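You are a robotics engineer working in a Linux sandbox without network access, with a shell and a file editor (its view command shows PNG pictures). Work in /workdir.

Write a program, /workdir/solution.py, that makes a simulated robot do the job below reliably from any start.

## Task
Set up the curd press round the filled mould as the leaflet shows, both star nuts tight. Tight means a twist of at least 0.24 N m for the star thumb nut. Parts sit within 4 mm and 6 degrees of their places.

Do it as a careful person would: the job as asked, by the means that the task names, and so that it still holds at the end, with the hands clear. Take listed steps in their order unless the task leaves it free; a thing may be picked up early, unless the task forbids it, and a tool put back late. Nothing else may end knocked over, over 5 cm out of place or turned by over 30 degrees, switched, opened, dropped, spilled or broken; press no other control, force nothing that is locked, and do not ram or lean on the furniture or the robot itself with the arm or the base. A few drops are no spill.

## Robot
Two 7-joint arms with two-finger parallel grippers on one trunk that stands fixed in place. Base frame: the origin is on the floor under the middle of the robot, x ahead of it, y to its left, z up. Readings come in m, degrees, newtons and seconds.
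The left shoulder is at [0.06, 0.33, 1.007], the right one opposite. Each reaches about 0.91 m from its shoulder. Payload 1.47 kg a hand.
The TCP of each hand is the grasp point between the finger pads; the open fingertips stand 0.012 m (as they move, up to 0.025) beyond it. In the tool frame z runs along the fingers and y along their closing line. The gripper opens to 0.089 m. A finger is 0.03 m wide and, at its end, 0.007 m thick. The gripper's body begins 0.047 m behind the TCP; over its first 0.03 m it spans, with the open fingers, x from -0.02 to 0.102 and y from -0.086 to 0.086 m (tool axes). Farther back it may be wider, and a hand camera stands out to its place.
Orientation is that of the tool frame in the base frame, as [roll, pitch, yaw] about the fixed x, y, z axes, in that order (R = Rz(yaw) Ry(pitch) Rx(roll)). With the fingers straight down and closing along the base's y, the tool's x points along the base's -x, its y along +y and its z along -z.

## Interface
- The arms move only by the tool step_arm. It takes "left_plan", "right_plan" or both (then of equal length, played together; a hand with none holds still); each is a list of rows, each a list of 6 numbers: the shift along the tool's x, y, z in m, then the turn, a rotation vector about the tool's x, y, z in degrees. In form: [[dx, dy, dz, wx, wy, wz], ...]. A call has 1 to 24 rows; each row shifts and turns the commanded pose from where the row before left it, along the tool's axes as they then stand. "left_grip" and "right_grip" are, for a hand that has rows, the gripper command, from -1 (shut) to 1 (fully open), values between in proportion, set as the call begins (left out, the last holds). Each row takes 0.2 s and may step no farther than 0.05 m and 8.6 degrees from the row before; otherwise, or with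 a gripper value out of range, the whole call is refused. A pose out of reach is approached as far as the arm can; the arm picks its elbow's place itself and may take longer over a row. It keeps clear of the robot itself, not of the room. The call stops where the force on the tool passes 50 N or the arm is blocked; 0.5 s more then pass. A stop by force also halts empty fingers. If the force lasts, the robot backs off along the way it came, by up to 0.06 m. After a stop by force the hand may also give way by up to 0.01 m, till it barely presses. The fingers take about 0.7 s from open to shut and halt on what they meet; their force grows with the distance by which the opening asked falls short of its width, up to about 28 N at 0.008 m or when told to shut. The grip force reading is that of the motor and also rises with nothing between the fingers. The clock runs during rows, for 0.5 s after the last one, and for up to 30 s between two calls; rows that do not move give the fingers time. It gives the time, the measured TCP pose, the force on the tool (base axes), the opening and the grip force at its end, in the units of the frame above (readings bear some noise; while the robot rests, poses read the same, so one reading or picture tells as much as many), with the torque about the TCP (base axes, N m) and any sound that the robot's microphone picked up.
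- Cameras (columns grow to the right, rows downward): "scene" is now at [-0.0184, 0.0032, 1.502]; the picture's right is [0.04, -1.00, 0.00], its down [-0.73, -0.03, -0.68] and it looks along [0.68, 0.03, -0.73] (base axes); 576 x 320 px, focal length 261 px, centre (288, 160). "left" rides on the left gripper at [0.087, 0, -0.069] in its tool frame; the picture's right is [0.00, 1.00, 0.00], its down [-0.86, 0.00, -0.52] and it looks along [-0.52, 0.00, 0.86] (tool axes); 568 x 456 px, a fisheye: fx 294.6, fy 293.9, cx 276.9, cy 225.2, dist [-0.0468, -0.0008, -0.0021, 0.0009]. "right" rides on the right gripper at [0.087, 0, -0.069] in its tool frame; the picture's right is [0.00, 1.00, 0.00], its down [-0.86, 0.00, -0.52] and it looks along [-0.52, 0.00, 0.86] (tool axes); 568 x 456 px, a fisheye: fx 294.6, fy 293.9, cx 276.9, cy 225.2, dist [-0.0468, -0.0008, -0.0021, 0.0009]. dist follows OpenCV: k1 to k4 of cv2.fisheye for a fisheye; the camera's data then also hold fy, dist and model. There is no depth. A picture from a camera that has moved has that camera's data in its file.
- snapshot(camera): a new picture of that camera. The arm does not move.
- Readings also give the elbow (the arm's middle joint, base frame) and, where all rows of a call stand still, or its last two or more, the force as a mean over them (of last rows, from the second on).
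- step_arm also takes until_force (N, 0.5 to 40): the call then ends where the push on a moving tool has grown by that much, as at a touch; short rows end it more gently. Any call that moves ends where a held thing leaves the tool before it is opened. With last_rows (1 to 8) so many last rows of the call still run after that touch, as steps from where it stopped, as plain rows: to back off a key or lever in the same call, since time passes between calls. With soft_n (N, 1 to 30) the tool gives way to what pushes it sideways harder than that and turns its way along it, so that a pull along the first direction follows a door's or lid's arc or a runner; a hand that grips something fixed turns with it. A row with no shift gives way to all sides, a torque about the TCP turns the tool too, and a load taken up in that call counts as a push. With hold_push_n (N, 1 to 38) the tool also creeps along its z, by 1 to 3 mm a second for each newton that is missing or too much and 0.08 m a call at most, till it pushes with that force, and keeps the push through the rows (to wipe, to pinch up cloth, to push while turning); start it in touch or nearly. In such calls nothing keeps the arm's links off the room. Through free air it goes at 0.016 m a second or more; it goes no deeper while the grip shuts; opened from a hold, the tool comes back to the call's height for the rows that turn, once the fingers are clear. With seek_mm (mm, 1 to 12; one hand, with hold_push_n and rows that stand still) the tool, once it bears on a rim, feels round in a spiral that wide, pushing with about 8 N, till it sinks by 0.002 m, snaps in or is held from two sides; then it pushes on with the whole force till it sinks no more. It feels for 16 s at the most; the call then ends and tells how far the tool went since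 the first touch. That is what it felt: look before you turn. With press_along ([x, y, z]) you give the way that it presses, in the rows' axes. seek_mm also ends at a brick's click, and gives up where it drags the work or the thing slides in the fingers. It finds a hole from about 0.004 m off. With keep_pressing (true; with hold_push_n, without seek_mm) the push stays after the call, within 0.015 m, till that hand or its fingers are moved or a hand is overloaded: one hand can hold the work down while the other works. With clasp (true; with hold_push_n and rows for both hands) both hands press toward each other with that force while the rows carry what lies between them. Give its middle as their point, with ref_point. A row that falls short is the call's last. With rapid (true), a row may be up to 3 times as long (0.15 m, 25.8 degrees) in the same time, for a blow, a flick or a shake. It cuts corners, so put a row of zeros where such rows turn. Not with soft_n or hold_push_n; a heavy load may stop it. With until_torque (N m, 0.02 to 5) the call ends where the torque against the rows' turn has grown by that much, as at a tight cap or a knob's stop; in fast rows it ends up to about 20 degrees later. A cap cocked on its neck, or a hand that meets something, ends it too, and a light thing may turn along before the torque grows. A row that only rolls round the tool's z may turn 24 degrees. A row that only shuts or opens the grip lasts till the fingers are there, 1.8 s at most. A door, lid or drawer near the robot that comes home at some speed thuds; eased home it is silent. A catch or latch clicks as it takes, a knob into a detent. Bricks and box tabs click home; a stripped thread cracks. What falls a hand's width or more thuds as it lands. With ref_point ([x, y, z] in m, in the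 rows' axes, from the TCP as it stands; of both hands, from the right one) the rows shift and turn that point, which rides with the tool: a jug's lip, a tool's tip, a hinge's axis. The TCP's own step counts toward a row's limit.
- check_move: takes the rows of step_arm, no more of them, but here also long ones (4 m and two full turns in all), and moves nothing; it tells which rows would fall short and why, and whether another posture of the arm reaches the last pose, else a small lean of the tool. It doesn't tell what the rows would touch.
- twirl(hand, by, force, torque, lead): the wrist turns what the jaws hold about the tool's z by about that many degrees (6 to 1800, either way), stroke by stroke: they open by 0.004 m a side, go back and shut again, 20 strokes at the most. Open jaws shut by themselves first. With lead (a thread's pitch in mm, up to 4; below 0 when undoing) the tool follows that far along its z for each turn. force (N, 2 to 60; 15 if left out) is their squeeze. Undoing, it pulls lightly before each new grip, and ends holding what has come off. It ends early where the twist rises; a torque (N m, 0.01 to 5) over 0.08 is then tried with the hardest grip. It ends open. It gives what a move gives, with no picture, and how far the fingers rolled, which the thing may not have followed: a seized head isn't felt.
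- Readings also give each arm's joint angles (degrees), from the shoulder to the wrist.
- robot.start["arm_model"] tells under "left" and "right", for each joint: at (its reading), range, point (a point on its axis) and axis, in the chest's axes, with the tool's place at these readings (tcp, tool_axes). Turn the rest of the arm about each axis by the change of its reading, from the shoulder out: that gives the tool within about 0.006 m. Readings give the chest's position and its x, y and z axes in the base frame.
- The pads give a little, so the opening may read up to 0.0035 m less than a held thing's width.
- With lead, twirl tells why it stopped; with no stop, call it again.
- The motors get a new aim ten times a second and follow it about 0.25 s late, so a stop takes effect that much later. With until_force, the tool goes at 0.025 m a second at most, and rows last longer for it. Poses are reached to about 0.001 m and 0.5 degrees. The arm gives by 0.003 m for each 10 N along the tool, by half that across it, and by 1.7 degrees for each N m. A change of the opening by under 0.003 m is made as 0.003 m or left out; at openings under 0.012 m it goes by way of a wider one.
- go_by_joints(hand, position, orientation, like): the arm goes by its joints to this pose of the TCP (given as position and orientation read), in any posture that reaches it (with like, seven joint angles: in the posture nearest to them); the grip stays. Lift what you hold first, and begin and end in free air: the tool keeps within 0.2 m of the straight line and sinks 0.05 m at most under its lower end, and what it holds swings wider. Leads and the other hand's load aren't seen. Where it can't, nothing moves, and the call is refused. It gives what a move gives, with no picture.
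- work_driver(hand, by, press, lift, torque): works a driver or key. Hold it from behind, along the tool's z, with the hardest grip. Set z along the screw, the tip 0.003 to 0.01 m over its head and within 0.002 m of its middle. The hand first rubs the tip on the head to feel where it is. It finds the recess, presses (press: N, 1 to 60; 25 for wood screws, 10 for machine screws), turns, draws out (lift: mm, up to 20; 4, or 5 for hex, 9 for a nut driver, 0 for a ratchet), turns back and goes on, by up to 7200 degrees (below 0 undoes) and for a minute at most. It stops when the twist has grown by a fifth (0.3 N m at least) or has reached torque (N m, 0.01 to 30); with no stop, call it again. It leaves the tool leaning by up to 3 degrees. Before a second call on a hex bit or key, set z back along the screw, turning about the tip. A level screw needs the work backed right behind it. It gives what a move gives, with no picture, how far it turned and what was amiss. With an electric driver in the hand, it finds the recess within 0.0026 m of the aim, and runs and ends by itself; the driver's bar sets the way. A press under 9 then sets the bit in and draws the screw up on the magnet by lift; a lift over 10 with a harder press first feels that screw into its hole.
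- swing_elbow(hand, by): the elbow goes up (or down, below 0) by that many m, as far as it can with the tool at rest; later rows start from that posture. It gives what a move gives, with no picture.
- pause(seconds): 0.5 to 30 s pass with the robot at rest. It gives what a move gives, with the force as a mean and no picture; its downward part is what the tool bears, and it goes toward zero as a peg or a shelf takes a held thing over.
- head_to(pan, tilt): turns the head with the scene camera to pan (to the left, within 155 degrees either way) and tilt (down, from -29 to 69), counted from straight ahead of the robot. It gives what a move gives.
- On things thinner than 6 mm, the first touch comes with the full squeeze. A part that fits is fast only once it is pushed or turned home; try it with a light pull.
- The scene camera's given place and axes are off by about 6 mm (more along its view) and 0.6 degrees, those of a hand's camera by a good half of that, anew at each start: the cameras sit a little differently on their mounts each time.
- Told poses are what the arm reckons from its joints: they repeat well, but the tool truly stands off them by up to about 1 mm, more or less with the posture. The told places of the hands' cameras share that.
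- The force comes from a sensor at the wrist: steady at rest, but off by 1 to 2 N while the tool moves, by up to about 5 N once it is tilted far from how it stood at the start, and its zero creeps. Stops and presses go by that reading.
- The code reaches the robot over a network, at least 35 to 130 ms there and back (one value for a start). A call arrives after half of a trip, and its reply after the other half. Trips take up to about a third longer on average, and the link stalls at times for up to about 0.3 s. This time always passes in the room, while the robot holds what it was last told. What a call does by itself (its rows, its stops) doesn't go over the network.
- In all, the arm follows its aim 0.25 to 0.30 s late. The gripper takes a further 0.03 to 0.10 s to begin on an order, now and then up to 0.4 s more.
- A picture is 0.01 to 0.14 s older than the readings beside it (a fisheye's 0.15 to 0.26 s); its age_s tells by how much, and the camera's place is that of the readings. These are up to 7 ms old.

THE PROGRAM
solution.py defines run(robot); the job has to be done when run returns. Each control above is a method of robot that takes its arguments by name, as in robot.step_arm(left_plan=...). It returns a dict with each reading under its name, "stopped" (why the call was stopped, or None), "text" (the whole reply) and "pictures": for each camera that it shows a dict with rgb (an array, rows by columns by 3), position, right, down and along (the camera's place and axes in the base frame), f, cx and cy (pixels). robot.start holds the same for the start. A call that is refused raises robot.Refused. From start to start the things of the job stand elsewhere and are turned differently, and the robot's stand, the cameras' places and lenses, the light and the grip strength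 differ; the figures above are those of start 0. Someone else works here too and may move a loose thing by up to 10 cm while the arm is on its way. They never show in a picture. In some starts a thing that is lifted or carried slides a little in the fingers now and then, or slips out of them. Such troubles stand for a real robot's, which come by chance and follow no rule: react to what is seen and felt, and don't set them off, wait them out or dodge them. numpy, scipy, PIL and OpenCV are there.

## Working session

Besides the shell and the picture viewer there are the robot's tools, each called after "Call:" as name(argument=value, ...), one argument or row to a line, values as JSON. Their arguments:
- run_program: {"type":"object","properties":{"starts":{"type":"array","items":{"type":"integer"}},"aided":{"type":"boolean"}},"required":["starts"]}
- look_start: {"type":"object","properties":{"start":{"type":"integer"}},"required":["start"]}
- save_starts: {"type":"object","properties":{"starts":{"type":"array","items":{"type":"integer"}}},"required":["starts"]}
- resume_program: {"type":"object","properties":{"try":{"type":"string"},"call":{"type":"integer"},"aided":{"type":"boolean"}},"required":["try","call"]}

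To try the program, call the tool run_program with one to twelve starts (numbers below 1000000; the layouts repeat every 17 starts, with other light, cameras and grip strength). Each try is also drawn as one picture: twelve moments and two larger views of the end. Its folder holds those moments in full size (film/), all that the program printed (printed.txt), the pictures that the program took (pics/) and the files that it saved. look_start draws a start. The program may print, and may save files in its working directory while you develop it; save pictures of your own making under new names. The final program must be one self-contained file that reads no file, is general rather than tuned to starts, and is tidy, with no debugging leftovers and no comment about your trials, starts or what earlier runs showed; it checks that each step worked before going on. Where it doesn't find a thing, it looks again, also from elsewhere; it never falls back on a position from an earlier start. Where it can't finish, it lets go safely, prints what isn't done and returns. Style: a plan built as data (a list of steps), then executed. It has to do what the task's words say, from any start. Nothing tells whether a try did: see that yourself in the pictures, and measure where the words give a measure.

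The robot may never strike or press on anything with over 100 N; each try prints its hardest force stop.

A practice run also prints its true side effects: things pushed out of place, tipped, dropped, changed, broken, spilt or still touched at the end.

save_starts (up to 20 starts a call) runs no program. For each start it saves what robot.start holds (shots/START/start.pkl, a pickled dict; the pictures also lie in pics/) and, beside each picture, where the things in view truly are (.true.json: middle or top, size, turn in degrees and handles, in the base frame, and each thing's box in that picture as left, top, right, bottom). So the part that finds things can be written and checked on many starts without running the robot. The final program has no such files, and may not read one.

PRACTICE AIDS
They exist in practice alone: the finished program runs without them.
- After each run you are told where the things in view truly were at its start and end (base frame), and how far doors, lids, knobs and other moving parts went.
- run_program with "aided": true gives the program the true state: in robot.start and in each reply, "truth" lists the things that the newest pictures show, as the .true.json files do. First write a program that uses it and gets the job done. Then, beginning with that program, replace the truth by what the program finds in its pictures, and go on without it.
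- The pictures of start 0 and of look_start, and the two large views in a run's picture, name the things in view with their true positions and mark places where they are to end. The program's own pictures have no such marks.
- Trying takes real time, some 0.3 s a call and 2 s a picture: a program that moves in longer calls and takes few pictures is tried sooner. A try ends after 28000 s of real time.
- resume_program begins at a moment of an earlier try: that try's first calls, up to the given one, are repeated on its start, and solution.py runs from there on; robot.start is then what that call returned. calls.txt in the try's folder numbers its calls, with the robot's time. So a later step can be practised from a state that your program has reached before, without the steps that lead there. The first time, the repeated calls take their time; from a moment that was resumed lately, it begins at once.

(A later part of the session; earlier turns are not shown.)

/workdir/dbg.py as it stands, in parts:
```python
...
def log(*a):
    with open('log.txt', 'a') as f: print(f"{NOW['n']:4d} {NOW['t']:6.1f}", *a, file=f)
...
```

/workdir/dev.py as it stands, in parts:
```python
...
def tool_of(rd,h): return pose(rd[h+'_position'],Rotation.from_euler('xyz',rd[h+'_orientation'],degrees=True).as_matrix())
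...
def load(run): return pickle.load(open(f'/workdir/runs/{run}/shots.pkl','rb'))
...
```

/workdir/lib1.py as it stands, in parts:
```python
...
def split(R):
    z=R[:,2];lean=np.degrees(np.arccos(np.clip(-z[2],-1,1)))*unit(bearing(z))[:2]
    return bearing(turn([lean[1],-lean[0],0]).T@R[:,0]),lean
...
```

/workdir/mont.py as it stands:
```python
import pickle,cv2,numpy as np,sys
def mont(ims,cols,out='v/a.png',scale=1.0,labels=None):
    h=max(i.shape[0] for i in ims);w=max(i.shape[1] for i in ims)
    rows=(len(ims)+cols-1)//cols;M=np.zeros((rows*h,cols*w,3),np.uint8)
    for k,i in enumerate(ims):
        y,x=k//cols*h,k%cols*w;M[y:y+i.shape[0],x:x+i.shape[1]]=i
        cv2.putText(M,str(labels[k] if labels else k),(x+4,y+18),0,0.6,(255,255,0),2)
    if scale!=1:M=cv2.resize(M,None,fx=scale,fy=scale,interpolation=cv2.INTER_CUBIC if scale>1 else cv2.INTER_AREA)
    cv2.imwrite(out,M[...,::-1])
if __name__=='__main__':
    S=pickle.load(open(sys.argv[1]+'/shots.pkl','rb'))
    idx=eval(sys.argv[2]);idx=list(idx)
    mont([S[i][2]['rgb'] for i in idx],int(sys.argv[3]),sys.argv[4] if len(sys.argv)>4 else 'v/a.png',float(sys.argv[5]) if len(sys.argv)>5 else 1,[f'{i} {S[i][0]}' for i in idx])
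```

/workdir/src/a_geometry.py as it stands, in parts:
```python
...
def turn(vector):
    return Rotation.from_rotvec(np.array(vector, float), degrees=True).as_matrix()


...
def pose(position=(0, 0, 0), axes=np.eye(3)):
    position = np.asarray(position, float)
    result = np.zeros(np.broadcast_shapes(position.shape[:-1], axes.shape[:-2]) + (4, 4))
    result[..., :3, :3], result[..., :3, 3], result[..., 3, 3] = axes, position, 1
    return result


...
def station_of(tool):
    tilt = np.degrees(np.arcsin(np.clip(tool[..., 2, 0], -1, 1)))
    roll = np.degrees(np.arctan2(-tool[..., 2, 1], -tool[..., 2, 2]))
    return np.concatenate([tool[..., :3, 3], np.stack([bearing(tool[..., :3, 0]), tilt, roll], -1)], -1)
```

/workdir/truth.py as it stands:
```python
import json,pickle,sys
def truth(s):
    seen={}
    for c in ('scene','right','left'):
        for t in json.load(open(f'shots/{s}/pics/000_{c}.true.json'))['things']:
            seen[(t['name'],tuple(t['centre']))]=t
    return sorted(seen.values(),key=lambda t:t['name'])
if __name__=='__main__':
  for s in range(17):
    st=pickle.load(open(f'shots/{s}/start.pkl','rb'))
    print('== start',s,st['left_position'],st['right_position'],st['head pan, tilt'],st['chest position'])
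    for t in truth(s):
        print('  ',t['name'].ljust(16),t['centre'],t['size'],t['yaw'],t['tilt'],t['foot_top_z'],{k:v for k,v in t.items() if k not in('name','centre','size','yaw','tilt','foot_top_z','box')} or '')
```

Call:
run_program(
  starts=[18,20,21,22,23,25,26,27,30,31,32],
  aided=true,
)

```text
start 18: the program ran to its end; ended at 1454 s after 928 calls; force stops 0; side effects: none; picture: runs/023_start18/film.png
truly, at the start (base frame, m): press base middle [0.721, -0.108, 0.854], turned 162.0 degrees; whey tray middle [0.655, 0.125, 0.769], turned -90.0 degrees; draining stand middle [0.671, 0.267, 0.772], turned 170.0 degrees; cheese mould middle [0.761, 0.099, 0.793], turned -76.0 degrees; follower disc middle [0.77, -0.405, 0.778], turned -90.0 degrees; pressure block middle [0.794, -0.501, 0.782], turned 26.0 degrees; cross bar middle [0.715, -0.328, 0.782], turned 0.0 degrees; brass collar middle [0.615, -0.4, 0.768], turned -90.0 degrees; brass collar middle [0.59, -0.445, 0.768], turned 37.0 degrees; star thumb nut middle [0.68, -0.4, 0.77], turned -90.0 degrees; star thumb nut middle [0.64, -0.493, 0.77], turned 167.0 degrees
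truly, at the end (base frame, m): press base middle [0.722, -0.109, 0.854], turned 161.0 degrees; whey tray middle [0.72, -0.108, 0.797], turned 161.0 degrees; draining stand middle [0.72, -0.107, 0.803], turned 164.0 degrees; cheese mould middle [0.72, -0.109, 0.833], turned -87.0 degrees; follower disc middle [0.72, -0.108, 0.86], turned -69.0 degrees; pressure block middle [0.721, -0.108, 0.874], turned 57.0 degrees; cross bar middle [0.722, -0.108, 0.904], turned -18.0 degrees; brass collar middle [0.817, -0.141, 0.92], turned 22.0 degrees; star thumb nut middle [0.816, -0.14, 0.936], turned 101.0 degrees; star thumb nut middle [0.627, -0.077, 0.936], turned 59.0 degrees
truly, parts that move: nutcracker lever turns from -95 (shut) to 0 (open) degrees: -95 at the start, -95 to -95 on the way, -95 at the end; cherry stoner plunger slides from 0 (shut) to 34 (open) mm: -0 at the start, -0 to -0 on the way, -0 at the end
Trying again: the nut slipped out of the fingers.
The press is set up and both nuts are tight.

start 20: the program ran to its end; ended at 1495 s after 887 calls; force stops 0; side effects: none; picture: runs/023_start20/film.png
truly, at the start (base frame, m): press base middle [0.719, -0.045, 0.854], turned -114.0 degrees; whey tray middle [0.597, 0.343, 0.769], turned 2.0 degrees; draining stand middle [0.774, 0.382, 0.771], turned -12.0 degrees; cheese mould middle [0.678, 0.169, 0.793], turned -1.0 degrees; follower disc middle [0.72, -0.305, 0.778], turned -90.0 degrees; pressure block middle [0.606, -0.431, 0.777], turned 144.0 degrees; cross bar middle [0.665, -0.228, 0.782], turned 0.0 degrees; brass collar middle [0.545, -0.164, 0.768], turned -98.0 degrees; brass collar middle [0.545, -0.311, 0.768], turned -134.0 degrees; star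 thumb nut middle [0.63, -0.3, 0.77], turned -90.0 degrees; star thumb nut middle [0.741, -0.395, 0.77], turned 28.0 degrees
truly, at the end (base frame, m): press base middle [0.708, -0.037, 0.854], turned -107.0 degrees; whey tray middle [0.709, -0.037, 0.797], turned -107.0 degrees; draining stand middle [0.709, -0.037, 0.803], turned -54.0 degrees; cheese mould middle [0.709, -0.038, 0.833], turned -13.0 degrees; follower disc middle [0.708, -0.038, 0.86], turned -57.0 degrees; pressure block middle [0.709, -0.039, 0.874], turned -135.0 degrees; cross bar middle [0.708, -0.037, 0.904], turned 73.0 degrees; star thumb nut middle [0.738, 0.058, 0.936], turned -149.0 degrees; star thumb nut middle [0.679, -0.133, 0.936], turned -115.0 degrees
truly, parts that move: nutcracker lever turns from -95 (shut) to 0 (open) degrees: -95 at the start, -95 to -95 on the way, -95 at the end; cherry stoner plunger slides from 0 (shut) to 34 (open) mm: -0 at the start, -0 to -0 on the way, -0 at the end
Trying again: the nut slipped out of the fingers.
Trying again: the nut is not where it was put.
The press is set up and both nuts are tight.

start 21: the program ran to its end; ended at 1426 s after 907 calls; force stops 0; side effects: none; picture: runs/023_start21/film.png
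truly, at the start (base frame, m): press base middle [0.688, 0.053, 0.854], turned -1.0 degrees; whey tray middle [0.583, 0.238, 0.769], turned 83.0 degrees; draining stand middle [0.735, 0.32, 0.772], turned -90.0 degrees; cheese mould middle [0.75, 0.198, 0.793], turned -90.0 degrees; follower disc middle [0.72, -0.305, 0.778], turned -90.0 degrees; pressure block middle [0.736, -0.383, 0.782], turned -69.0 degrees; cross bar middle [0.665, -0.228, 0.782], turned 0.0 degrees; brass collar middle [0.543, -0.172, 0.768], turned 38.0 degrees; brass collar middle [0.588, -0.167, 0.768], turned -124.0 degrees; star thumb nut middle [0.654, -0.406, 0.77], turned 64.0 degrees; star thumb nut middle [0.593, -0.402, 0.77], turned 100.0 degrees; dairy board middle [0.7, -0.02, 0.761], turned -90.0 degrees
truly, at the end (base frame, m): press base middle [0.69, 0.053, 0.854], turned 0.0 degrees; whey tray middle [0.69, 0.053, 0.797], turned 0.0 degrees; draining stand middle [0.69, 0.053, 0.803], turned -119.0 degrees; cheese mould middle [0.689, 0.053, 0.833], turned -100.0 degrees; follower disc middle [0.69, 0.054, 0.86], turned -66.0 degrees; pressure block middle [0.69, 0.054, 0.874], turned -29.0 degrees; cross bar middle [0.691, 0.054, 0.904], turned 0.0 degrees; star thumb nut middle [0.59, 0.054, 0.936], turned -104.0 degrees; star thumb nut middle [0.79, 0.053, 0.936], turned -180.0 degrees
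truly, parts that move: nutcracker lever turns from -95 (shut) to 0 (open) degrees: -95 at the start, -95 to -95 on the way, -95 at the end
Trying again: the fingers met something on their way to the tray.
The press is set up and both nuts are tight.

start 22: the program ran to its end; ended at 1775 s after 1144 calls; force stops 0; side effects: none; picture: runs/023_start22/film.png
truly, at the start (base frame, m): press base middle [0.713, -0.019, 0.854], turned -179.0 degrees; whey tray middle [0.605, 0.175, 0.769], turned -90.0 degrees; draining stand middle [0.687, 0.332, 0.771], turned 56.0 degrees; cheese mould middle [0.716, 0.174, 0.793], turned -170.0 degrees; follower disc middle [0.72, -0.355, 0.778], turned -90.0 degrees; pressure block middle [0.692, -0.46, 0.782], turned 158.0 degrees; cross bar middle [0.665, -0.278, 0.782], turned 0.0 degrees; brass collar middle [0.579, -0.177, 0.768], turned 154.0 degrees; brass collar middle [0.662, -0.234, 0.768], turned 174.0 degrees; star thumb nut middle [0.63, -0.35, 0.77], turned -90.0 degrees; star thumb nut middle [0.759, -0.452, 0.77], turned -136.0 degrees
truly, at the end (base frame, m): press base middle [0.715, -0.013, 0.854], turned -178.0 degrees; whey tray middle [0.716, -0.012, 0.797], turned -178.0 degrees; draining stand middle [0.717, -0.012, 0.803], turned 27.0 degrees; cheese mould middle [0.717, -0.013, 0.833], turned 172.0 degrees; follower disc middle [0.716, -0.013, 0.86], turned -58.0 degrees; pressure block middle [0.716, -0.014, 0.874], turned -163.0 degrees; cross bar middle [0.715, -0.014, 0.904], turned 2.0 degrees; brass collar middle [0.614, -0.016, 0.92], turned 151.0 degrees; brass collar middle [0.816, -0.011, 0.92], turned -146.0 degrees; star thumb nut middle [0.815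, -0.011, 0.936], turned -75.0 degrees; star thumb nut middle [0.615, -0.016, 0.936], turned 76.0 degrees
truly, parts that move: cherry stoner plunger slides from 0 (shut) to 34 (open) mm: -0 at the start, -0 to -0 on the way, -0 at the end; nutcracker lever turns from -95 (shut) to 0 (open) degrees: -95 at the start, -95 to -95 on the way, -95 at the end
Trying again: the tray is no longer where it was.
Trying again: the block slipped out of the fingers.
Trying again: the left hand was stopped: the arm fell short.
Trying again: the collar slipped out of the fingers.
The press is set up and both nuts are tight.

start 23: the program ran to its end; ended at 1304 s after 841 calls; force stops 0; side effects: none; picture: runs/023_start23/film.png
truly, at the start (base frame, m): press base middle [0.672, 0.036, 0.854], turned 17.0 degrees; whey tray middle [0.605, 0.275, 0.769], turned -90.0 degrees; draining stand middle [0.735, 0.37, 0.772], turned -90.0 degrees; cheese mould middle [0.729, 0.222, 0.793], turned 45.0 degrees; follower disc middle [0.72, -0.255, 0.778], turned -90.0 degrees; pressure block middle [0.781, -0.345, 0.782], turned -158.0 degrees; cross bar middle [0.665, -0.178, 0.782], turned 0.0 degrees; brass collar middle [0.541, -0.364, 0.768], turned 85.0 degrees; brass collar middle [0.565, -0.32, 0.768], turned -90.0 degrees; star thumb nut middle [0.679, -0.342, 0.77], turned -51.0 degrees; star thumb nut middle [0.62, -0.377, 0.761], turned -22.0 degrees
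truly, at the end (base frame, m): press base middle [0.672, 0.038, 0.854], turned 17.0 degrees; whey tray middle [0.673, 0.038, 0.797], turned -162.0 degrees; draining stand middle [0.673, 0.037, 0.803], turned -122.0 degrees; cheese mould middle [0.672, 0.037, 0.833], turned 32.0 degrees; follower disc middle [0.672, 0.038, 0.86], turned -63.0 degrees; pressure block middle [0.671, 0.038, 0.874], turned -121.0 degrees; cross bar middle [0.672, 0.038, 0.904], turned 18.0 degrees; star thumb nut middle [0.767, 0.068, 0.936], turned -50.0 degrees; star thumb nut middle [0.577, 0.008, 0.936], turned 112.0 degrees
truly, parts that move: nutcracker lever turns from -95 (shut) to 0 (open) degrees: -95 at the start, -95 to -95 on the way, -95 at the end
The press is set up and both nuts are tight.

start 25: the program ran to its end; ended at 1503 s after 954 calls; force stops 0; side effects: none; picture: runs/023_start25/film.png
truly, at the start (base frame, m): press base middle [0.7, -0.071, 0.854], turned -2.0 degrees; whey tray middle [0.59, 0.249, 0.769], turned -88.0 degrees; draining stand middle [0.577, 0.101, 0.772], turned -159.0 degrees; cheese mould middle [0.75, 0.198, 0.793], turned -90.0 degrees; follower disc middle [0.72, -0.305, 0.778], turned -90.0 degrees; pressure block middle [0.78, -0.386, 0.782], turned 3.0 degrees; cross bar middle [0.665, -0.228, 0.782], turned 0.0 degrees; brass collar middle [0.548, -0.187, 0.768], turned -15.0 degrees; brass collar middle [0.546, -0.368, 0.768], turned -11.0 degrees; star thumb nut middle [0.605, -0.316, 0.77], turned 114.0 degrees; star thumb nut middle [0.587, -0.381, 0.77], turned 39.0 degrees; dairy board middle [0.7, -0.02, 0.761], turned -90.0 degrees
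truly, at the end (base frame, m): press base middle [0.701, -0.071, 0.854], turned -1.0 degrees; whey tray middle [0.7, -0.072, 0.797], turned 179.0 degrees; draining stand middle [0.699, -0.071, 0.803], turned -160.0 degrees; cheese mould middle [0.7, -0.07, 0.833], turned -111.0 degrees; follower disc middle [0.701, -0.07, 0.86], turned -66.0 degrees; pressure block middle [0.701, -0.07, 0.874], turned 29.0 degrees; cross bar middle [0.7, -0.071, 0.904], turned -1.0 degrees; brass collar middle [0.801, -0.073, 0.92], turned 42.0 degrees; star thumb nut middle [0.601, -0.069, 0.936], turned 47.0 degrees; star thumb nut middle [0.801, -0.073, 0.936], turned -59.0 degrees
Trying again: the fingers did not get a good hold of the collar.
The press is set up and both nuts are tight.

start 26: the program ran to its end; ended at 1262 s after 761 calls; force stops 0; side effects: none; picture: runs/023_start26/film.png
truly, at the start (base frame, m): press base middle [0.67, -0.081, 0.854], turned -14.0 degrees; whey tray middle [0.575, 0.183, 0.769], turned -1.0 degrees; draining stand middle [0.728, 0.21, 0.772], turned 5.0 degrees; cheese mould middle [0.75, 0.098, 0.793], turned -90.0 degrees; follower disc middle [0.72, -0.405, 0.778], turned -90.0 degrees; pressure block middle [0.67, -0.554, 0.771], turned 172.0 degrees; cross bar middle [0.665, -0.328, 0.782], turned 0.0 degrees; brass collar middle [0.61, -0.247, 0.768], turned -105.0 degrees; brass collar middle [0.55, -0.392, 0.768], turned 2.0 degrees; star thumb nut middle [0.597, -0.456, 0.77], turned 117.0 degrees; star thumb nut middle [0.744, -0.481, 0.77], turned -152.0 degrees
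truly, at the end (base frame, m): press base middle [0.669, -0.087, 0.854], turned -16.0 degrees; whey tray middle [0.668, -0.087, 0.797], turned -16.0 degrees; draining stand middle [0.667, -0.088, 0.803], turned -31.0 degrees; cheese mould middle [0.667, -0.088, 0.833], turned -105.0 degrees; follower disc middle [0.667, -0.087, 0.86], turned -66.0 degrees; cross bar middle [0.669, -0.087, 0.904], turned -16.0 degrees; brass collar middle [0.572, -0.059, 0.92], turned -92.0 degrees; brass collar middle [0.765, -0.114, 0.92], turned 37.0 degrees; star thumb nut middle [0.573, -0.059, 0.936], turned 56.0 degrees; star thumb nut middle [0.765, -0.114, 0.936], turned 138.0 degrees
truly, parts that move: cherry stoner plunger slides from 0 (shut) to 34 (open) mm: -0 at the start, -0 to -0 on the way, -0 at the end; nutcracker lever turns from -95 (shut) to 0 (open) degrees: -95 at the start, -95 to -95 on the way, -95 at the end
The press is set up and both nuts are tight.

start 27: the program ran to its end; ended at 1531 s after 919 calls; force stops 0; side effects: none; picture: runs/023_start27/film.png
truly, at the start (base frame, m): press base middle [0.733, 0.0, 0.854], turned -90.0 degrees; whey tray middle [0.591, 0.252, 0.769], turned 91.0 degrees; draining stand middle [0.563, 0.103, 0.772], turned 7.0 degrees; cheese mould middle [0.723, 0.304, 0.793], turned -29.0 degrees; follower disc middle [0.72, -0.305, 0.778], turned -90.0 degrees; pressure block middle [0.602, -0.39, 0.782], turned -1.0 degrees; cross bar middle [0.665, -0.228, 0.782], turned 0.0 degrees; brass collar middle [0.551, -0.106, 0.768], turned -80.0 degrees; brass collar middle [0.582, -0.171, 0.768], turned 163.0 degrees; star thumb nut middle [0.769, -0.381, 0.77], turned 60.0 degrees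; star thumb nut middle [0.594, -0.311, 0.77], turned 172.0 degrees
truly, at the end (base frame, m): press base middle [0.73, 0.0, 0.854], turned -90.0 degrees; whey tray middle [0.73, 0.001, 0.797], turned 91.0 degrees; draining stand middle [0.731, 0.0, 0.803], turned 3.0 degrees; cheese mould middle [0.732, -0.001, 0.833], turned -49.0 degrees; follower disc middle [0.731, 0.0, 0.86], turned -69.0 degrees; pressure block middle [0.731, 0.001, 0.874], turned 10.0 degrees; cross bar middle [0.731, 0.001, 0.904], turned -90.0 degrees; brass collar middle [0.731, 0.1, 0.92], turned -65.0 degrees; brass collar middle [0.731, -0.099, 0.92], turned 142.0 degrees; star thumb nut middle [0.731, -0.1, 0.936], turned -87.0 degrees; star thumb nut middle [0.73, 0.1, 0.936], turned 107.0 degrees
Trying again: the fingers met something on their way to a nut.
The press is set up and both nuts are tight.

start 30: the program ran to its end; ended at 1386 s after 844 calls; force stops 0; side effects: none; picture: runs/023_start30/film.png
truly, at the start (base frame, m): press base middle [0.666, -0.015, 0.854], turned 141.0 degrees; whey tray middle [0.581, 0.322, 0.769], turned 85.0 degrees; draining stand middle [0.724, 0.351, 0.772], turned 67.0 degrees; cheese mould middle [0.75, 0.198, 0.793], turned -90.0 degrees; follower disc middle [0.72, -0.305, 0.778], turned -90.0 degrees; pressure block middle [0.772, -0.385, 0.782], turned -80.0 degrees; cross bar middle [0.665, -0.228, 0.782], turned 0.0 degrees; brass collar middle [0.553, -0.276, 0.768], turned 177.0 degrees; brass collar middle [0.556, -0.341, 0.768], turned -123.0 degrees; star thumb nut middle [0.783, -0.315, 0.77], turned -72.0 degrees; star thumb nut middle [0.654, -0.395, 0.77], turned -74.0 degrees
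truly, at the end (base frame, m): press base middle [0.662, -0.02, 0.854], turned 139.0 degrees; whey tray middle [0.662, -0.02, 0.797], turned -40.0 degrees; draining stand middle [0.663, -0.02, 0.803], turned 45.0 degrees; cheese mould middle [0.663, -0.019, 0.833], turned -111.0 degrees; follower disc middle [0.662, -0.019, 0.86], turned -72.0 degrees; pressure block middle [0.661, -0.018, 0.874], turned -51.0 degrees; cross bar middle [0.662, -0.019, 0.904], turned -40.0 degrees; brass collar middle [0.586, 0.046, 0.92], turned -133.0 degrees; brass collar middle [0.738, -0.084, 0.92], turned -79.0 degrees; star thumb nut middle [0.738, -0.085, 0.936], turned 144.0 degrees; star thumb nut middle [0.586, 0.045, 0.936], turned -156.0 degrees
truly, parts that move: nutcracker lever turns from -95 (shut) to 0 (open) degrees: -95 at the start, -95 to -95 on the way, -95 at the end
Trying again: the follower is no longer where it was.
Trying again: the right hand was stopped: the arm fell short.
The press is set up and both nuts are tight.

start 31: the program ran to its end; ended at 1440 s after 871 calls; force stops 0; side effects: none; picture: runs/023_start31/film.png
truly, at the start (base frame, m): press base middle [0.637, 0.033, 0.854], turned -175.0 degrees; whey tray middle [0.605, 0.275, 0.769], turned -90.0 degrees; draining stand middle [0.728, 0.42, 0.772], turned 141.0 degrees; cheese mould middle [0.718, 0.239, 0.793], turned 165.0 degrees; follower disc middle [0.72, -0.255, 0.778], turned -90.0 degrees; pressure block middle [0.72, -0.363, 0.782], turned 16.0 degrees; cross bar middle [0.665, -0.178, 0.782], turned 0.0 degrees; brass collar middle [0.587, -0.116, 0.768], turned -82.0 degrees; brass collar middle [0.722, -0.13, 0.768], turned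 -104.0 degrees; star thumb nut middle [0.63, -0.25, 0.77], turned -90.0 degrees; star thumb nut middle [0.648, -0.364, 0.77], turned 145.0 degrees; dairy board middle [0.7, 0.03, 0.761], turned -90.0 degrees
truly, at the end (base frame, m): press base middle [0.641, 0.032, 0.854], turned -176.0 degrees; whey tray middle [0.64, 0.032, 0.797], turned -176.0 degrees; draining stand middle [0.642, 0.032, 0.803], turned 106.0 degrees; cheese mould middle [0.641, 0.032, 0.833], turned 160.0 degrees; follower disc middle [0.64, 0.032, 0.86], turned -67.0 degrees; pressure block middle [0.641, 0.033, 0.874], turned 50.0 degrees; cross bar middle [0.642, 0.033, 0.904], turned 5.0 degrees; brass collar middle [0.542, 0.025, 0.92], turned -120.0 degrees; star thumb nut middle [0.741, 0.04, 0.936], turned 179.0 degrees; star thumb nut middle [0.541, 0.025, 0.936], turned 41.0 degrees
truly, parts that move: nutcracker lever turns from -95 (shut) to 0 (open) degrees: -95 at the start, -95 to -95 on the way, -95 at the end; cherry stoner plunger slides from 0 (shut) to 34 (open) mm: -0 at the start, -0 to -0 on the way, -0 at the end
Trying again: the collar slipped out of the fingers.
Trying again: the left hand was stopped: the arm fell short.
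The press is set up and both nuts are tight.

start 32: the program ran to its end; ended at 1432 s after 804 calls; force stops 0; side effects: none; picture: runs/023_start32/film.png
truly, at the start (base frame, m): press base middle [0.685, -0.006, 0.854], turned 94.0 degrees; whey tray middle [0.605, 0.225, 0.769], turned -90.0 degrees; draining stand middle [0.668, 0.382, 0.771], turned 97.0 degrees; cheese mould middle [0.716, 0.212, 0.793], turned -68.0 degrees; follower disc middle [0.72, -0.305, 0.778], turned -90.0 degrees; pressure block middle [0.753, -0.394, 0.782], turned 23.0 degrees; cross bar middle [0.665, -0.228, 0.782], turned 0.0 degrees; brass collar middle [0.544, -0.409, 0.768], turned 59.0 degrees; brass collar middle [0.615, -0.186, 0.768], turned 150.0 degrees; star thumb nut middle [0.625, -0.335, 0.77], turned -180.0 degrees; star thumb nut middle [0.642, -0.4, 0.77], turned -13.0 degrees; dairy board middle [0.7, -0.02, 0.761], turned -90.0 degrees
truly, at the end (base frame, m): press base middle [0.684, -0.002, 0.854], turned 93.0 degrees; whey tray middle [0.683, -0.002, 0.797], turned -87.0 degrees; draining stand middle [0.684, -0.003, 0.803], turned 39.0 degrees; cheese mould middle [0.684, -0.002, 0.833], turned -85.0 degrees; follower disc middle [0.683, -0.001, 0.86], turned -67.0 degrees; pressure block middle [0.683, -0.001, 0.874], turned 56.0 degrees; cross bar middle [0.684, -0.001, 0.904], turned -87.0 degrees; brass collar middle [0.69, -0.101, 0.92], turned 92.0 degrees; brass collar middle [0.679, 0.098, 0.92], turned 176.0 degrees; star thumb nut middle [0.679, 0.098, 0.936], turned 83.0 degrees; star thumb nut middle [0.689, -0.102, 0.936], turned -155.0 degrees
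truly, parts that move: nutcracker lever turns from -95 (shut) to 0 (open) degrees: -95 at the start, -95 to -95 on the way, -95 at the end
Trying again: the right hand was stopped: the arm fell short.
The press is set up and both nuts are tight.
```

```bash
cd /workdir; ls runs | tail -12; for s in 18 20 21 22 23 25 26 27 30 31 32; do echo "-- $s"; grep -h -E "TROUBLE|MAKE|SOUND|REFUSED|END|Traceback" runs/023_start$s/log.txt | cut -c1-120; done
```

```text
022_start9
023_start18
023_start20
023_start21
023_start22
023_start23
023_start25
023_start26
023_start27
023_start30
023_start31
023_start32
-- 18
 477  687.4 TROUBLE the nut slipped out of the fingers
 928 1454.3 END cpu 127
-- 20
 527  801.5 TROUBLE the nut slipped out of the fingers
 784 1325.6 TROUBLE the nut is not where it was put
 887 1494.6 END cpu 146
-- 21
  52   84.4 TROUBLE the fingers met something on their way to the tray
 907 1426.2 END cpu 124
-- 22
  53   84.1 TROUBLE the tray is no longer where it was
 346  527.5 TROUBLE the block slipped out of the fingers
 575  838.3 TROUBLE the left hand was stopped: the arm fell short
 637  927.0 TROUBLE the collar slipped out of the fingers
1144 1774.6 END cpu 168
-- 23
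 841 1303.8 END cpu 106
-- 25
 389  564.2 TROUBLE the fingers did not get a good hold of the collar
 954 1503.3 END cpu 117
-- 26
 761 1262.3 END cpu 116
-- 27
 841 1395.7 TROUBLE the fingers met something on their way to a nut
 919 1530.5 END cpu 128
-- 30
 201  315.8 TROUBLE the follower is no longer where it was
 813 1345.3 TROUBLE the right hand was stopped: the arm fell short
 844 1385.6 END cpu 128
-- 31
 458  666.7 TROUBLE the collar slipped out of the fingers
 840 1395.8 TROUBLE the left hand was stopped: the arm fell short
 871 1440.4 END cpu 134
-- 32
 731 1319.8 TROUBLE the right hand was stopped: the arm fell short
 804 1431.6 END cpu 151
```

```bash
cd /workdir; ./lg 023_start20 "== 10" 48 | grep -v " found"
```

```text
 438 649.1 == 10 put a star nut on the first rod
 455 666.1 examined 3 nut [0.6292 -0.2994 0.77] t0@0 [[0.8 -0.6 0.] t0] like 0.80
 455 666.1 take right [0.624 -0.304 0.792 39.96 40. -0.] -> [0.75 0.044 0.965 47.462 40. -0.] fall 0
 470 697.0 held nut [0.6298 -0.2992 0.8115] t1@-148 [[0.2 -0.8 3.5] t0] w 0.0366 d [-2.5 0. 2.7] [-0. 0.2 -0.2] m 0.80
 474 706.5 held nut [0.7529 0.0499 0.9738] t0@-90 [[1.1 -0.9 2.2] t1] w 0.0366 d [0.2 0.1 -0.3] [-0.1 0.1 -0.1] m 0.72
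 479 713.6 stop r [0.7493 0.0441 0.9773] F [0.8, 1.2, -1.5] T [0.0, -0.02, 0.01] w 0.0366 force
 480 714.7 stop r [0.7494 0.0442 0.9763] F [0.7, 0.9, -1.2] T [-0.03, -0.02, 0.01] w 0.0366 force
 481 732.7 stop r [0.7427 0.0466 0.9667] F [7.9, 2.5, 1.6] T [-0.01, -0.15, -0.01] w 0.0366 
 481 732.7 release nut [0.7477 0.0518 0.9414] t1@-126 [[6.3 -2.8 34.6] t1] rel [100.1 6.1 172.2]
 492 746.2 review nut [0.7476 0.0519 0.9442] t1@34 [[1.4 -0.9 -0.2] t0] rel [99.6 3.4 175.]
 492 746.2 == 11 put a star nut on the second rod
 510 769.9 examined 3 nut [0.7406 -0.3936 0.77] t0@0 [[0.4 -1.4 0.] t0] like 0.75
 510 769.9 take right [0.739 -0.394 0.792 -4.251 20. -0.] -> [0.675 -0.135 0.965 18.237 20. -0.] fall 0
 525 797.4 held nut [0.7413 -0.3934 0.8153] t1@136 [[0.7 -1.6 -0.3] t0] w 0.0359 d [0.3 -0.2 0.5] [-0.1 0.3 -0.1] m 0.61
 526 800.0 stop r [0.6736 -0.2926 0.844] F [-0.3, 0.3, -0.2] T [-0.05, -0.03, 0.01] w 0.0 the held thing left the tool
 527 801.5 TROUBLE the nut slipped out of the fingers
 530 806.3 UNFOLD right [17.6, -27.6, -36.9, 117.0, -16.3, 85.7, -14.9]
 533 811.5 RESURVEY
 582 874.4 examined 3 nut [0.6956 -0.3311 0.77] t0@0 [[0.4 0.1 0.] t0] like 0.77
 582 874.4 take right [0.694 -0.331 0.792 -17.203 20. -0.] -> [0.676 -0.136 0.965 -0.789 20. -0.] fall 0
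 594 900.1 held nut [0.6963 -0.3303 0.8155] t1@155 [[-0.3 -0.7 -0.5] t0] w 0.0359 d [0.1 -0. 0.4] [-0. 0.9 0.] m 0.58
 599 908.0 held nut [0.6771 -0.1358 0.9748] t1@-176 [[0.9 -1.2 -0.8] t1] w 0.0359 d [-0.1 0. 0.1] [0. 0.9 0.1] m 0.52
 604 915.2 stop r [0.6775 -0.1353 0.9675] F [0.4, 0.3, 0.4] T [-0.07, 0.04, -0.02] w 0.0359 force
 604 915.2 release nut [0.6778 -0.1354 0.9448] t0@66 [[0.2 -1.6 29.2] t1] rel [-100.6 0. 175.]
 614 924.8 review nut [0.6773 -0.1356 0.9438] t2@68 [[0.7 -0.4 0.2] t0] rel [-100.8 0.2 174.]
 614 924.8 == 12 tighten both nuts
 622 935.1 review nut [0.7478 0.0516 0.9441] t2@-132 [[1.2 -0.6 -0.1] t0] rel [100.1 -0.3 174.4]
 622 935.1 stroke left 13 [0.745 0.05 0.96 29.394 30. -0.]
 634 963.9 turn [0.748 0.0561 0.9573] [2.1, 5.6, 0.0] 0.05 0.0359
 638 973.0 turn [0.7478 0.0584 0.9571] [2.7, 3.9, 0.0] 0.05 0.0363
 642 981.5 turn [0.7474 0.0589 0.9576] [2.2, 3.3, 2.0] 0.06 0.0363
 646 989.9 turn [0.7468 0.0591 0.9569] [2.1, 4.2, 0.2] 0.04 0.0359
 650 999.5 turn [0.7463 0.0586 0.9569] [2.2, 3.1, -0.3] 0.04 0.0366
 654 1008.6 turn [0.7459 0.0594 0.9568] [3.9, 3.9, -0.1] 0.06 0.0355
 658 1017.6 turn [0.7455 0.0599 0.9574] [4.2, 2.8, 0.3] 0.0 0.0366
 662 1026.4 turn [0.7448 0.0598 0.9571] [3.6, 4.8, -0.2] 0.06 0.0363
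 666 1035.3 turn [0.7443 0.0598 0.9576] [2.3, 3.0, 0.1] 0.03 0.0363
 670 1044.3 turn [0.7439 0.0597 0.9571] [2.9, 2.1, 0.2] 0.05 0.0366
 674 1053.2 turn [0.7434 0.0601 0.9578] [2.8, 0.3, 1.3] 0.03 0.0359
 678 1062.0 turn [0.7432 0.0606 0.9569] [0.6, 4.9, -0.1] 0.03 0.0366
 682 1070.3 turn [0.7422 0.0619 0.9572] [1.9, 3.8, 0.5] 0.05 0.0359
 686 1078.8 turn [0.7414 0.0615 0.9571] [2.0, 5.1, -0.1] 0.04 0.0366
 690 1088.1 turn [0.741 0.062 0.9573] [2.8, 4.0, 0.3] 0.04 0.0363
 694 1097.0 turn [0.7407 0.0621 0.9573] [2.6, 3.4, 0.7] 0.06 0.0363
 698 1105.7 turn [0.7402 0.0623 0.957] [2.8, 3.6, -0.1] 0.07 0.0366
 702 1114.9 turn [0.7395 0.0622 0.9569] [3.6, 1.7, -0.1] 0.01 0.0359
 706 1123.3 turn [0.7387 0.0624 0.957] [2.2, 3.4, 0.0] 0.07 0.0366
```

View /workdir/runs/023_start20/film.png

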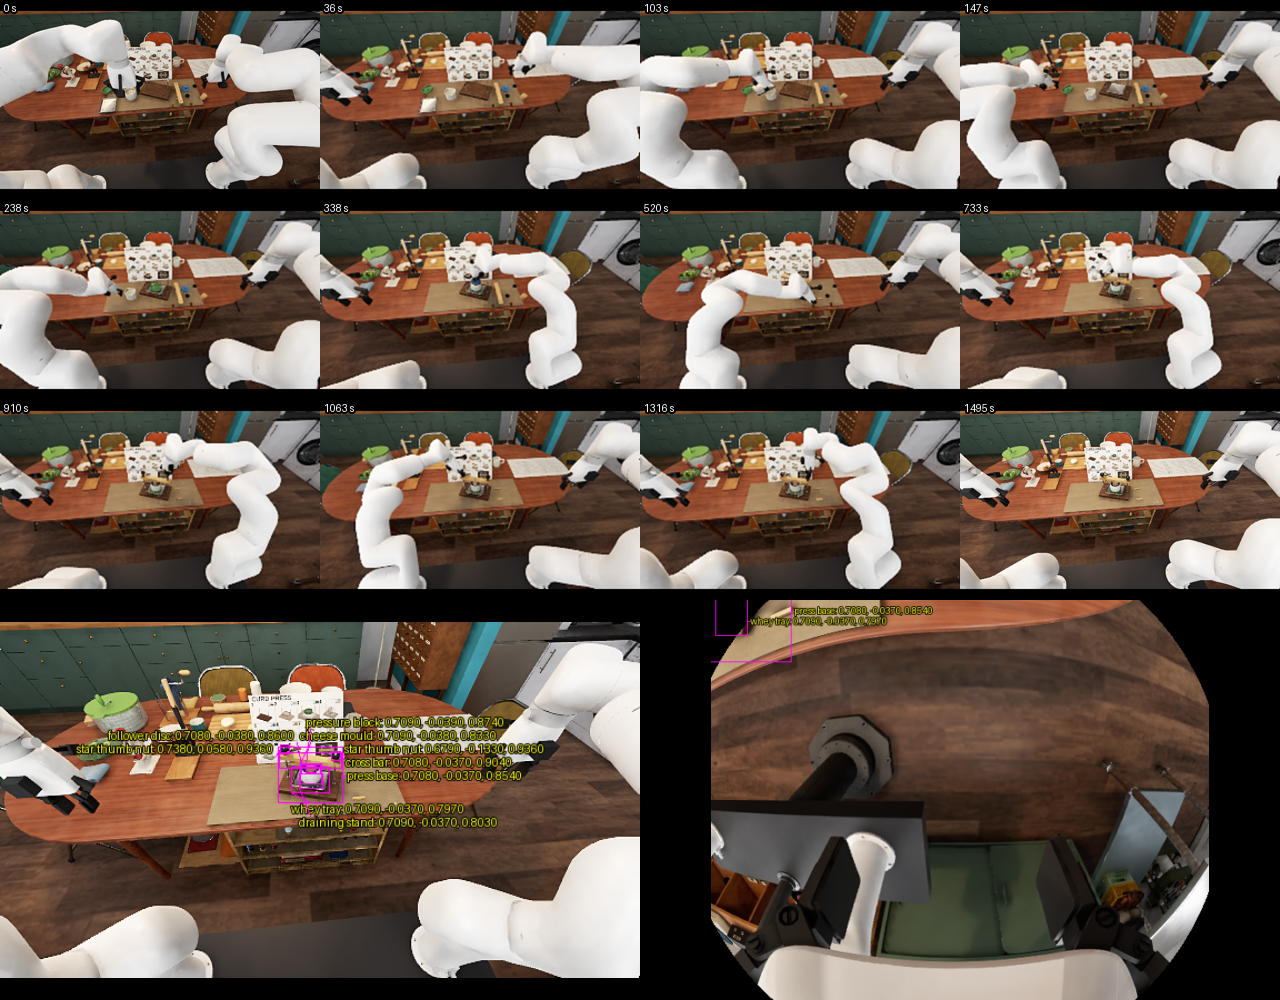

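```bash
cd /workdir; cat > q.py <<'E'
from dev import *
import re
for run in ['023_start22','023_start30','023_start31','023_start32','022_start7','022_start16']:
    C=pickle.load(open(f'runs/{run}/calls.pkl','rb'))
    for l in open(f'runs/{run}/log.txt'):
        if 'fell short' in l:
            n=int(l.split()[0]);h='left' if 'left' in l else 'right';print(run,n,h)
            for c in C[n-4:n-1]:
                r=c[3];print('  ',c[0],c[1],len(c[2].get(h+'_plan',[])),station_of(tool_of(r,h)).round(3),r[h+'_joint angles'],[x[:150] for x in r['text'].split('\n') if 'short' in x or 'reach' in x][:1])
E
python3 q.py; ./lg 023_start27 "^ 8[23][0-9]" 8; ./lg 023_start21 "== 2" 8 | grep -v found; ./lg 023_start25 "== 8" 8| grep -v found
```

```text
023_start22 575 left
   572 step_arm 0 [ 0.379  0.52   1.093  0.    -0.1    0.7  ] [-42.4, -21.0, 9.6, 116.9, 2.8, 83.6, -33.7] []
   573 step_arm 1 [ 0.379  0.52   1.093  0.    -0.1    0.7  ] [-42.4, -21.0, 9.6, 116.9, 2.8, 83.6, -33.7] []
   574 step_arm 22 [  0.577  -0.173   0.91  -40.1    19.2     0.5  ] [17.7, 47.1, 41.4, 74.4, -40.1, 52.2, 24.8] []
023_start30 813 right
   810 step_arm 6 [  0.586   0.044   0.977 107.1     0.2     0.1  ] [30.8, 37.4, 7.4, 63.0, -4.3, 79.9, -69.7] []
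   811 step_arm 24 [ 0.466 -0.295  1.044 43.4    0.2    0.1  ] [12.5, -14.1, -6.9, 119.0, -1.5, 74.9, -37.1] []
   812 step_arm 16 [ 0.387 -0.521  1.087  1.     0.3    0.4  ] [-5.1, -20.9, -20.7, 116.5, -6.9, 83.1, -24.7] []
023_start31 840 left
   837 step_arm 6 [ 0.541  0.024  0.977 32.6    0.2    0.5  ] [-13.4, 32.1, 60.7, 88.8, -28.8, 76.5, 83.2] []
   838 step_arm 24 [ 0.436  0.336  1.048 12.2    0.2    0.1  ] [-105.8, 43.6, 126.4, 121.6, -34.0, 88.1, 43.0] []
   839 step_arm 14 [ 0.373  0.518  1.09   0.6    0.2   -0.3  ] [-118.8, 59.3, 128.9, 113.9, -44.1, 106.4, 13.9] []
023_start32 731 right
   728 pause 0 [ 0.656 -0.016  0.978 35.4   20.    -0.   ] [53.4, 29.3, -33.7, 87.1, 25.1, 50.0, -22.7] []
 820 1358.2 stop r [0.7308 -0.1001 0.9509] F [-0.4, 2.7, 0.7] T [-0.12, 0.25, -0.06] w 0.036 the torque grew by the amount asked
 822 1361.1 wound True 2366 nut [0.7316 -0.1017 0.9345] t2@156 [[-0.6 1.7 1.5] t0]
 830 1369.4 review nut [0.7306 0.0992 0.9366] t3@175 [[-0.6 0.8 -0.6] t0] rel [98.5 -0.2 166.]
 830 1369.4 stroke left 13 [0.73 0.099 0.952 32.436 20. -0.]
 841 1395.7 TROUBLE the fingers met something on their way to a nut
 845 1408.5 UNFOLD left [-127.8, 48.2, 127.6, 113.8, -36.3, 98.5, 4.8]
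 848 1415.7 RESURVEY
 883 1458.2 review nut [0.7307 0.0994 0.9359] t3@-149 [[-0.7 0.6 0.1] t0] rel [98.5 -0.6 165.3]
 33 42.0 == 2 put the tray between the base's pins
 46 66.6 examined 3 tray [0.5829 0.2384 0.7686] t0@0 y83.3 [[0.1 -0.4 0.4] t0 y83.0] like 0.82
 46 66.6 take left [0.525 0.245 0.791 83.255 0. -0.] -> [0.69 0.112 0.819 -1.424 0. -0.] fall 0
 52 84.4 stop l [0.5259 0.2446 0.8026] F [-0.2, 0.2, 0.8] T [0.02, 0.01, -0.01] w 0.0163 force
 52 84.4 TROUBLE the fingers met something on their way to the tray
 55 90.3 UNFOLD left [-9.4, -21.4, -17.1, 116.8, -6.2, 83.8, -24.9]
 58 95.1 RESURVEY
 361 521.6 == 8 put a collar on the first rod
 378 539.3 examined 3 collar [0.5471 -0.187 0.768] t0@0 [[0.9 -0. 0.] t0] like 0.71
 378 539.3 take left [0.546 -0.186 0.791 -49.583 20. -0.] -> [0.6 -0.065 0.943 -41.956 20. -0.] fall 0.0
 389 564.2 TROUBLE the fingers did not get a good hold of the collar
 393 574.5 UNFOLD left [-15.4, -21.7, -12.1, 117.1, -4.3, 83.9, -26.1]
 397 580.9 RESURVEYTraceback (most recent call last):
  File "/workdir/q.py", line 9, in <module>
    r=c[3];print('  ',c[0],c[1],len(c[2].get(h+'_plan',[])),station_of(tool_of(r,h)).round(3),r[h+'_joint angles'],[x[:150] for x in r['text'].split('\n') if 'short' in x or 'reach' in x][:1])
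                                                                       ~~~~~~~^^^^^
  File "/workdir/dev.py", line 7, in tool_of
    def tool_of(rd,h): return pose(rd[h+'_position'],Rotation.from_euler('xyz',rd[h+'_orientation'],degrees=True).as_matrix())
                                   ~~^^^^^^^^^^^^^^^
KeyError: 'right_position'
```

```bash
cd /workdir; cat > q.py <<'E'
from dev import *
for run,n,h in [('023_start22',575,'left'),('023_start30',813,'right'),('023_start31',840,'left'),('023_start32',731,'right'),('022_start7',729,'right'),('022_start16',445,'left'),('023_start27',841,'left'),('023_start25',389,'left')]:
    C=pickle.load(open(f'runs/{run}/calls.pkl','rb'));print(run)
    R=[c for c in C[:n] if h+'_position' in c[3]]
    k=max(i for i,c in enumerate(R) if len(c[2].get(h+'_plan',[]))>3);T=tool_of(R[k-1][3],h)
    for row in R[k][2][h+'_plan']: T=T@pose(row[:3],turn(row[3:]))
    print('   asked',station_of(T).round(4))
    for c in R[k:]:
        r=c[3];print('  ',c[0],c[1],station_of(tool_of(r,h)).round(4),r[h+'_opening'],r[h+'_joint angles'],r['stopped'])
E
python3 q.py; ./lg 023_start21 "^  58" 16 | grep -E "tray"; ./lg 023_start25 "^ 397" 12| grep collar
```

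```text
023_start22
   asked [  0.5764  -0.1727   0.9104 -40.2487  19.4721   0.4998]
   574 step_arm [  0.5769  -0.1732   0.9103 -40.1     19.2      0.5   ] 0.0299 [17.7, 47.1, 41.4, 74.4, -40.1, 52.2, 24.8] None
   575 pause [  0.5759  -0.1731   0.9103 -40.2     19.3      0.5   ] 0.0299 [17.6, 46.9, 41.4, 74.8, -40.1, 51.9, 24.9] None
023_start30
   asked [ 0.3859 -0.5212  1.0877  0.7602  0.0205  0.1548]
   812 step_arm [ 0.3866 -0.5214  1.0874  1.      0.3     0.4   ] 0.0472 [-5.1, -20.9, -20.7, 116.5, -6.9, 83.1, -24.7] None
   813 pause [ 0.3867 -0.5215  1.0874  0.5     0.3     0.3   ] 0.0472 [-5.2, -20.9, -20.6, 116.5, -6.8, 83.1, -24.3] None
023_start31
   asked [ 0.3747  0.5185  1.0891  0.4104  0.1484 -0.0927]
   839 step_arm [ 0.3734  0.5185  1.0898  0.6     0.2    -0.3   ] 0.0472 [-118.8, 59.3, 128.9, 113.9, -44.1, 106.4, 13.9] None
   840 pause [ 0.3735  0.518   1.0897  0.6     0.1    -0.2   ] 0.0472 [-118.8, 59.3, 128.9, 113.9, -44.1, 106.4, 14.0] None
023_start32
   asked [ 0.3854 -0.5229  1.0906  0.7987  0.      0.    ]
   730 step_arm [ 0.3858 -0.524   1.0902  0.8    -0.1     0.1   ] 0.0884 [36.3, -34.1, -48.7, 114.4, -24.8, 89.7, -7.6] None
   731 pause [ 0.3859 -0.5239  1.0902  0.8    -0.1     0.1   ] 0.0884 [36.3, -34.1, -48.7, 114.5, -24.8, 89.7, -7.6] None
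022_start7
   asked [ 0.71    0.0447  1.0001 30.5119 20.     -0.    ]
   728 step_arm [ 0.6965  0.0134  0.9953 37.     16.3     0.2   ] 0.0884 [175.2, -67.6, -91.3, 54.9, -74.6, 85.8, 14.5] None
   729 pause [ 0.6963  0.0135  0.9955 37.1    16.3     0.1   ] 0.0884 [175.2, -67.5, -91.4, 54.9, -74.6, 85.8, 14.4] None
022_start16
   asked [ 0.385   0.5203  1.096  -0.1217 -0.4557  0.4334]
   444 step_arm [ 0.3835  0.5204  1.095  -0.1    -0.3     0.1   ] 0.0889 [-26.2, -19.6, -3.3, 115.5, -1.4, 84.3, -29.3] None
   445 pause [ 0.3835  0.5205  1.095  -0.2    -0.4     0.2   ] 0.0889 [-26.2, -19.6, -3.3, 115.5, -1.4, 84.3, -29.3] None
023_start27
   asked [ 0.7271  0.0979  0.9557 32.2    19.6    -0.2   ]
   840 step_arm [ 0.7271  0.0981  0.9547 32.1    19.6    -0.1   ] 0.0472 [-127.1, -52.0, 126.9, 64.1, 26.6, 65.9, 42.0] None
   841 pause [ 0.7273  0.098   0.9551 32.2    19.6    -0.2   ] 0.0472 [-127.1, -51.9, 126.9, 64.1, 26.6, 65.9, 42.0] None
023_start25
   asked [  0.547   -0.1866   0.7908 -49.4     20.       0.1   ]
   387 step_arm [  0.5474  -0.1873   0.7913 -49.5     20.       0.1   ] 0.03 [31.4, 48.7, 19.0, 84.7, -23.9, 30.0, 11.2] None
   388 step_arm [  0.5473  -0.1874   0.7916 -49.8     20.       0.2   ] 0.0 [31.3, 48.7, 19.2, 84.7, -23.9, 30.0, 10.8] None
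   389 step_arm [  0.5473  -0.1874   0.7917 -49.8     20.       0.2   ] 0.03 [31.3, 48.7, 19.2, 84.7, -23.9, 30.0, 10.8] None
 86 128.1 found tray [0.6005 0.2981 0.7686] t0@0 y83.2 [[-1.5 -1.1 0.4] t0 y83.0]
 99 153.1 examined 3 tray [0.5992 0.298 0.7686] t0@0 y83.1 [[-0.2 -1. 0.4] t0 y83.0] like 0.83
 108 173.5 held tray [0.6 0.2979 0.8133] t1@26 y82.8 [[-0. -0.9 -0.3] t1 y83.0] w 0.0029 d [-0.3 -0.3 0.1] [0.7 -0.5 0.4] m 0.67
 113 184.1 held tray [0.6893 0.0542 0.8274] t1@-117 y-1.5 [[-0.3 -1.2 -1.4] t1 y-1.0] w 0.0032 d [-0.2 -0.3 0.1] [0.9 0. 0.2] m 0.75
 424 610.8 found collar [0.6074 -0.1802 0.768] t0@0 [[-0.4 -1.8 0.] t0]
 424 610.8 found collar [0.5473 -0.3668 0.768] t0@0 [[-1.3 -1.2 0.] t0]
 439 630.9 examined 3 collar [0.6063 -0.1821 0.768] t0@0 [[0.7 0.1 0.] t0] like 0.73
 453 652.6 held collar [0.6066 -0.1815 0.8137] t0@112 [[-0.6 -0.5 -0.7] t0] w 0.0195 d [-0.2 0.4 -0.3] [0.1 0.1 0.] m 0.52
 457 658.1 held collar [0.5999 -0.0672 0.9658] t0@-169 [[0.1 -0.8 -0.8] t0] w 0.0195 d [0. -0.3 -0.1] [0.1 0. 0.] m 0.44
 463 667.7 release collar [0.6005 -0.0663 0.9171] t0@-8 [[-0.5 -1.7 47.9] t0] rel [100. -0.3 150.3]
 473 678.2 review collar [0.599 -0.0679 0.9156] t2@56 [[1. 0.9 -0.6] t4] rel [102. 1.1 148.8]
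```

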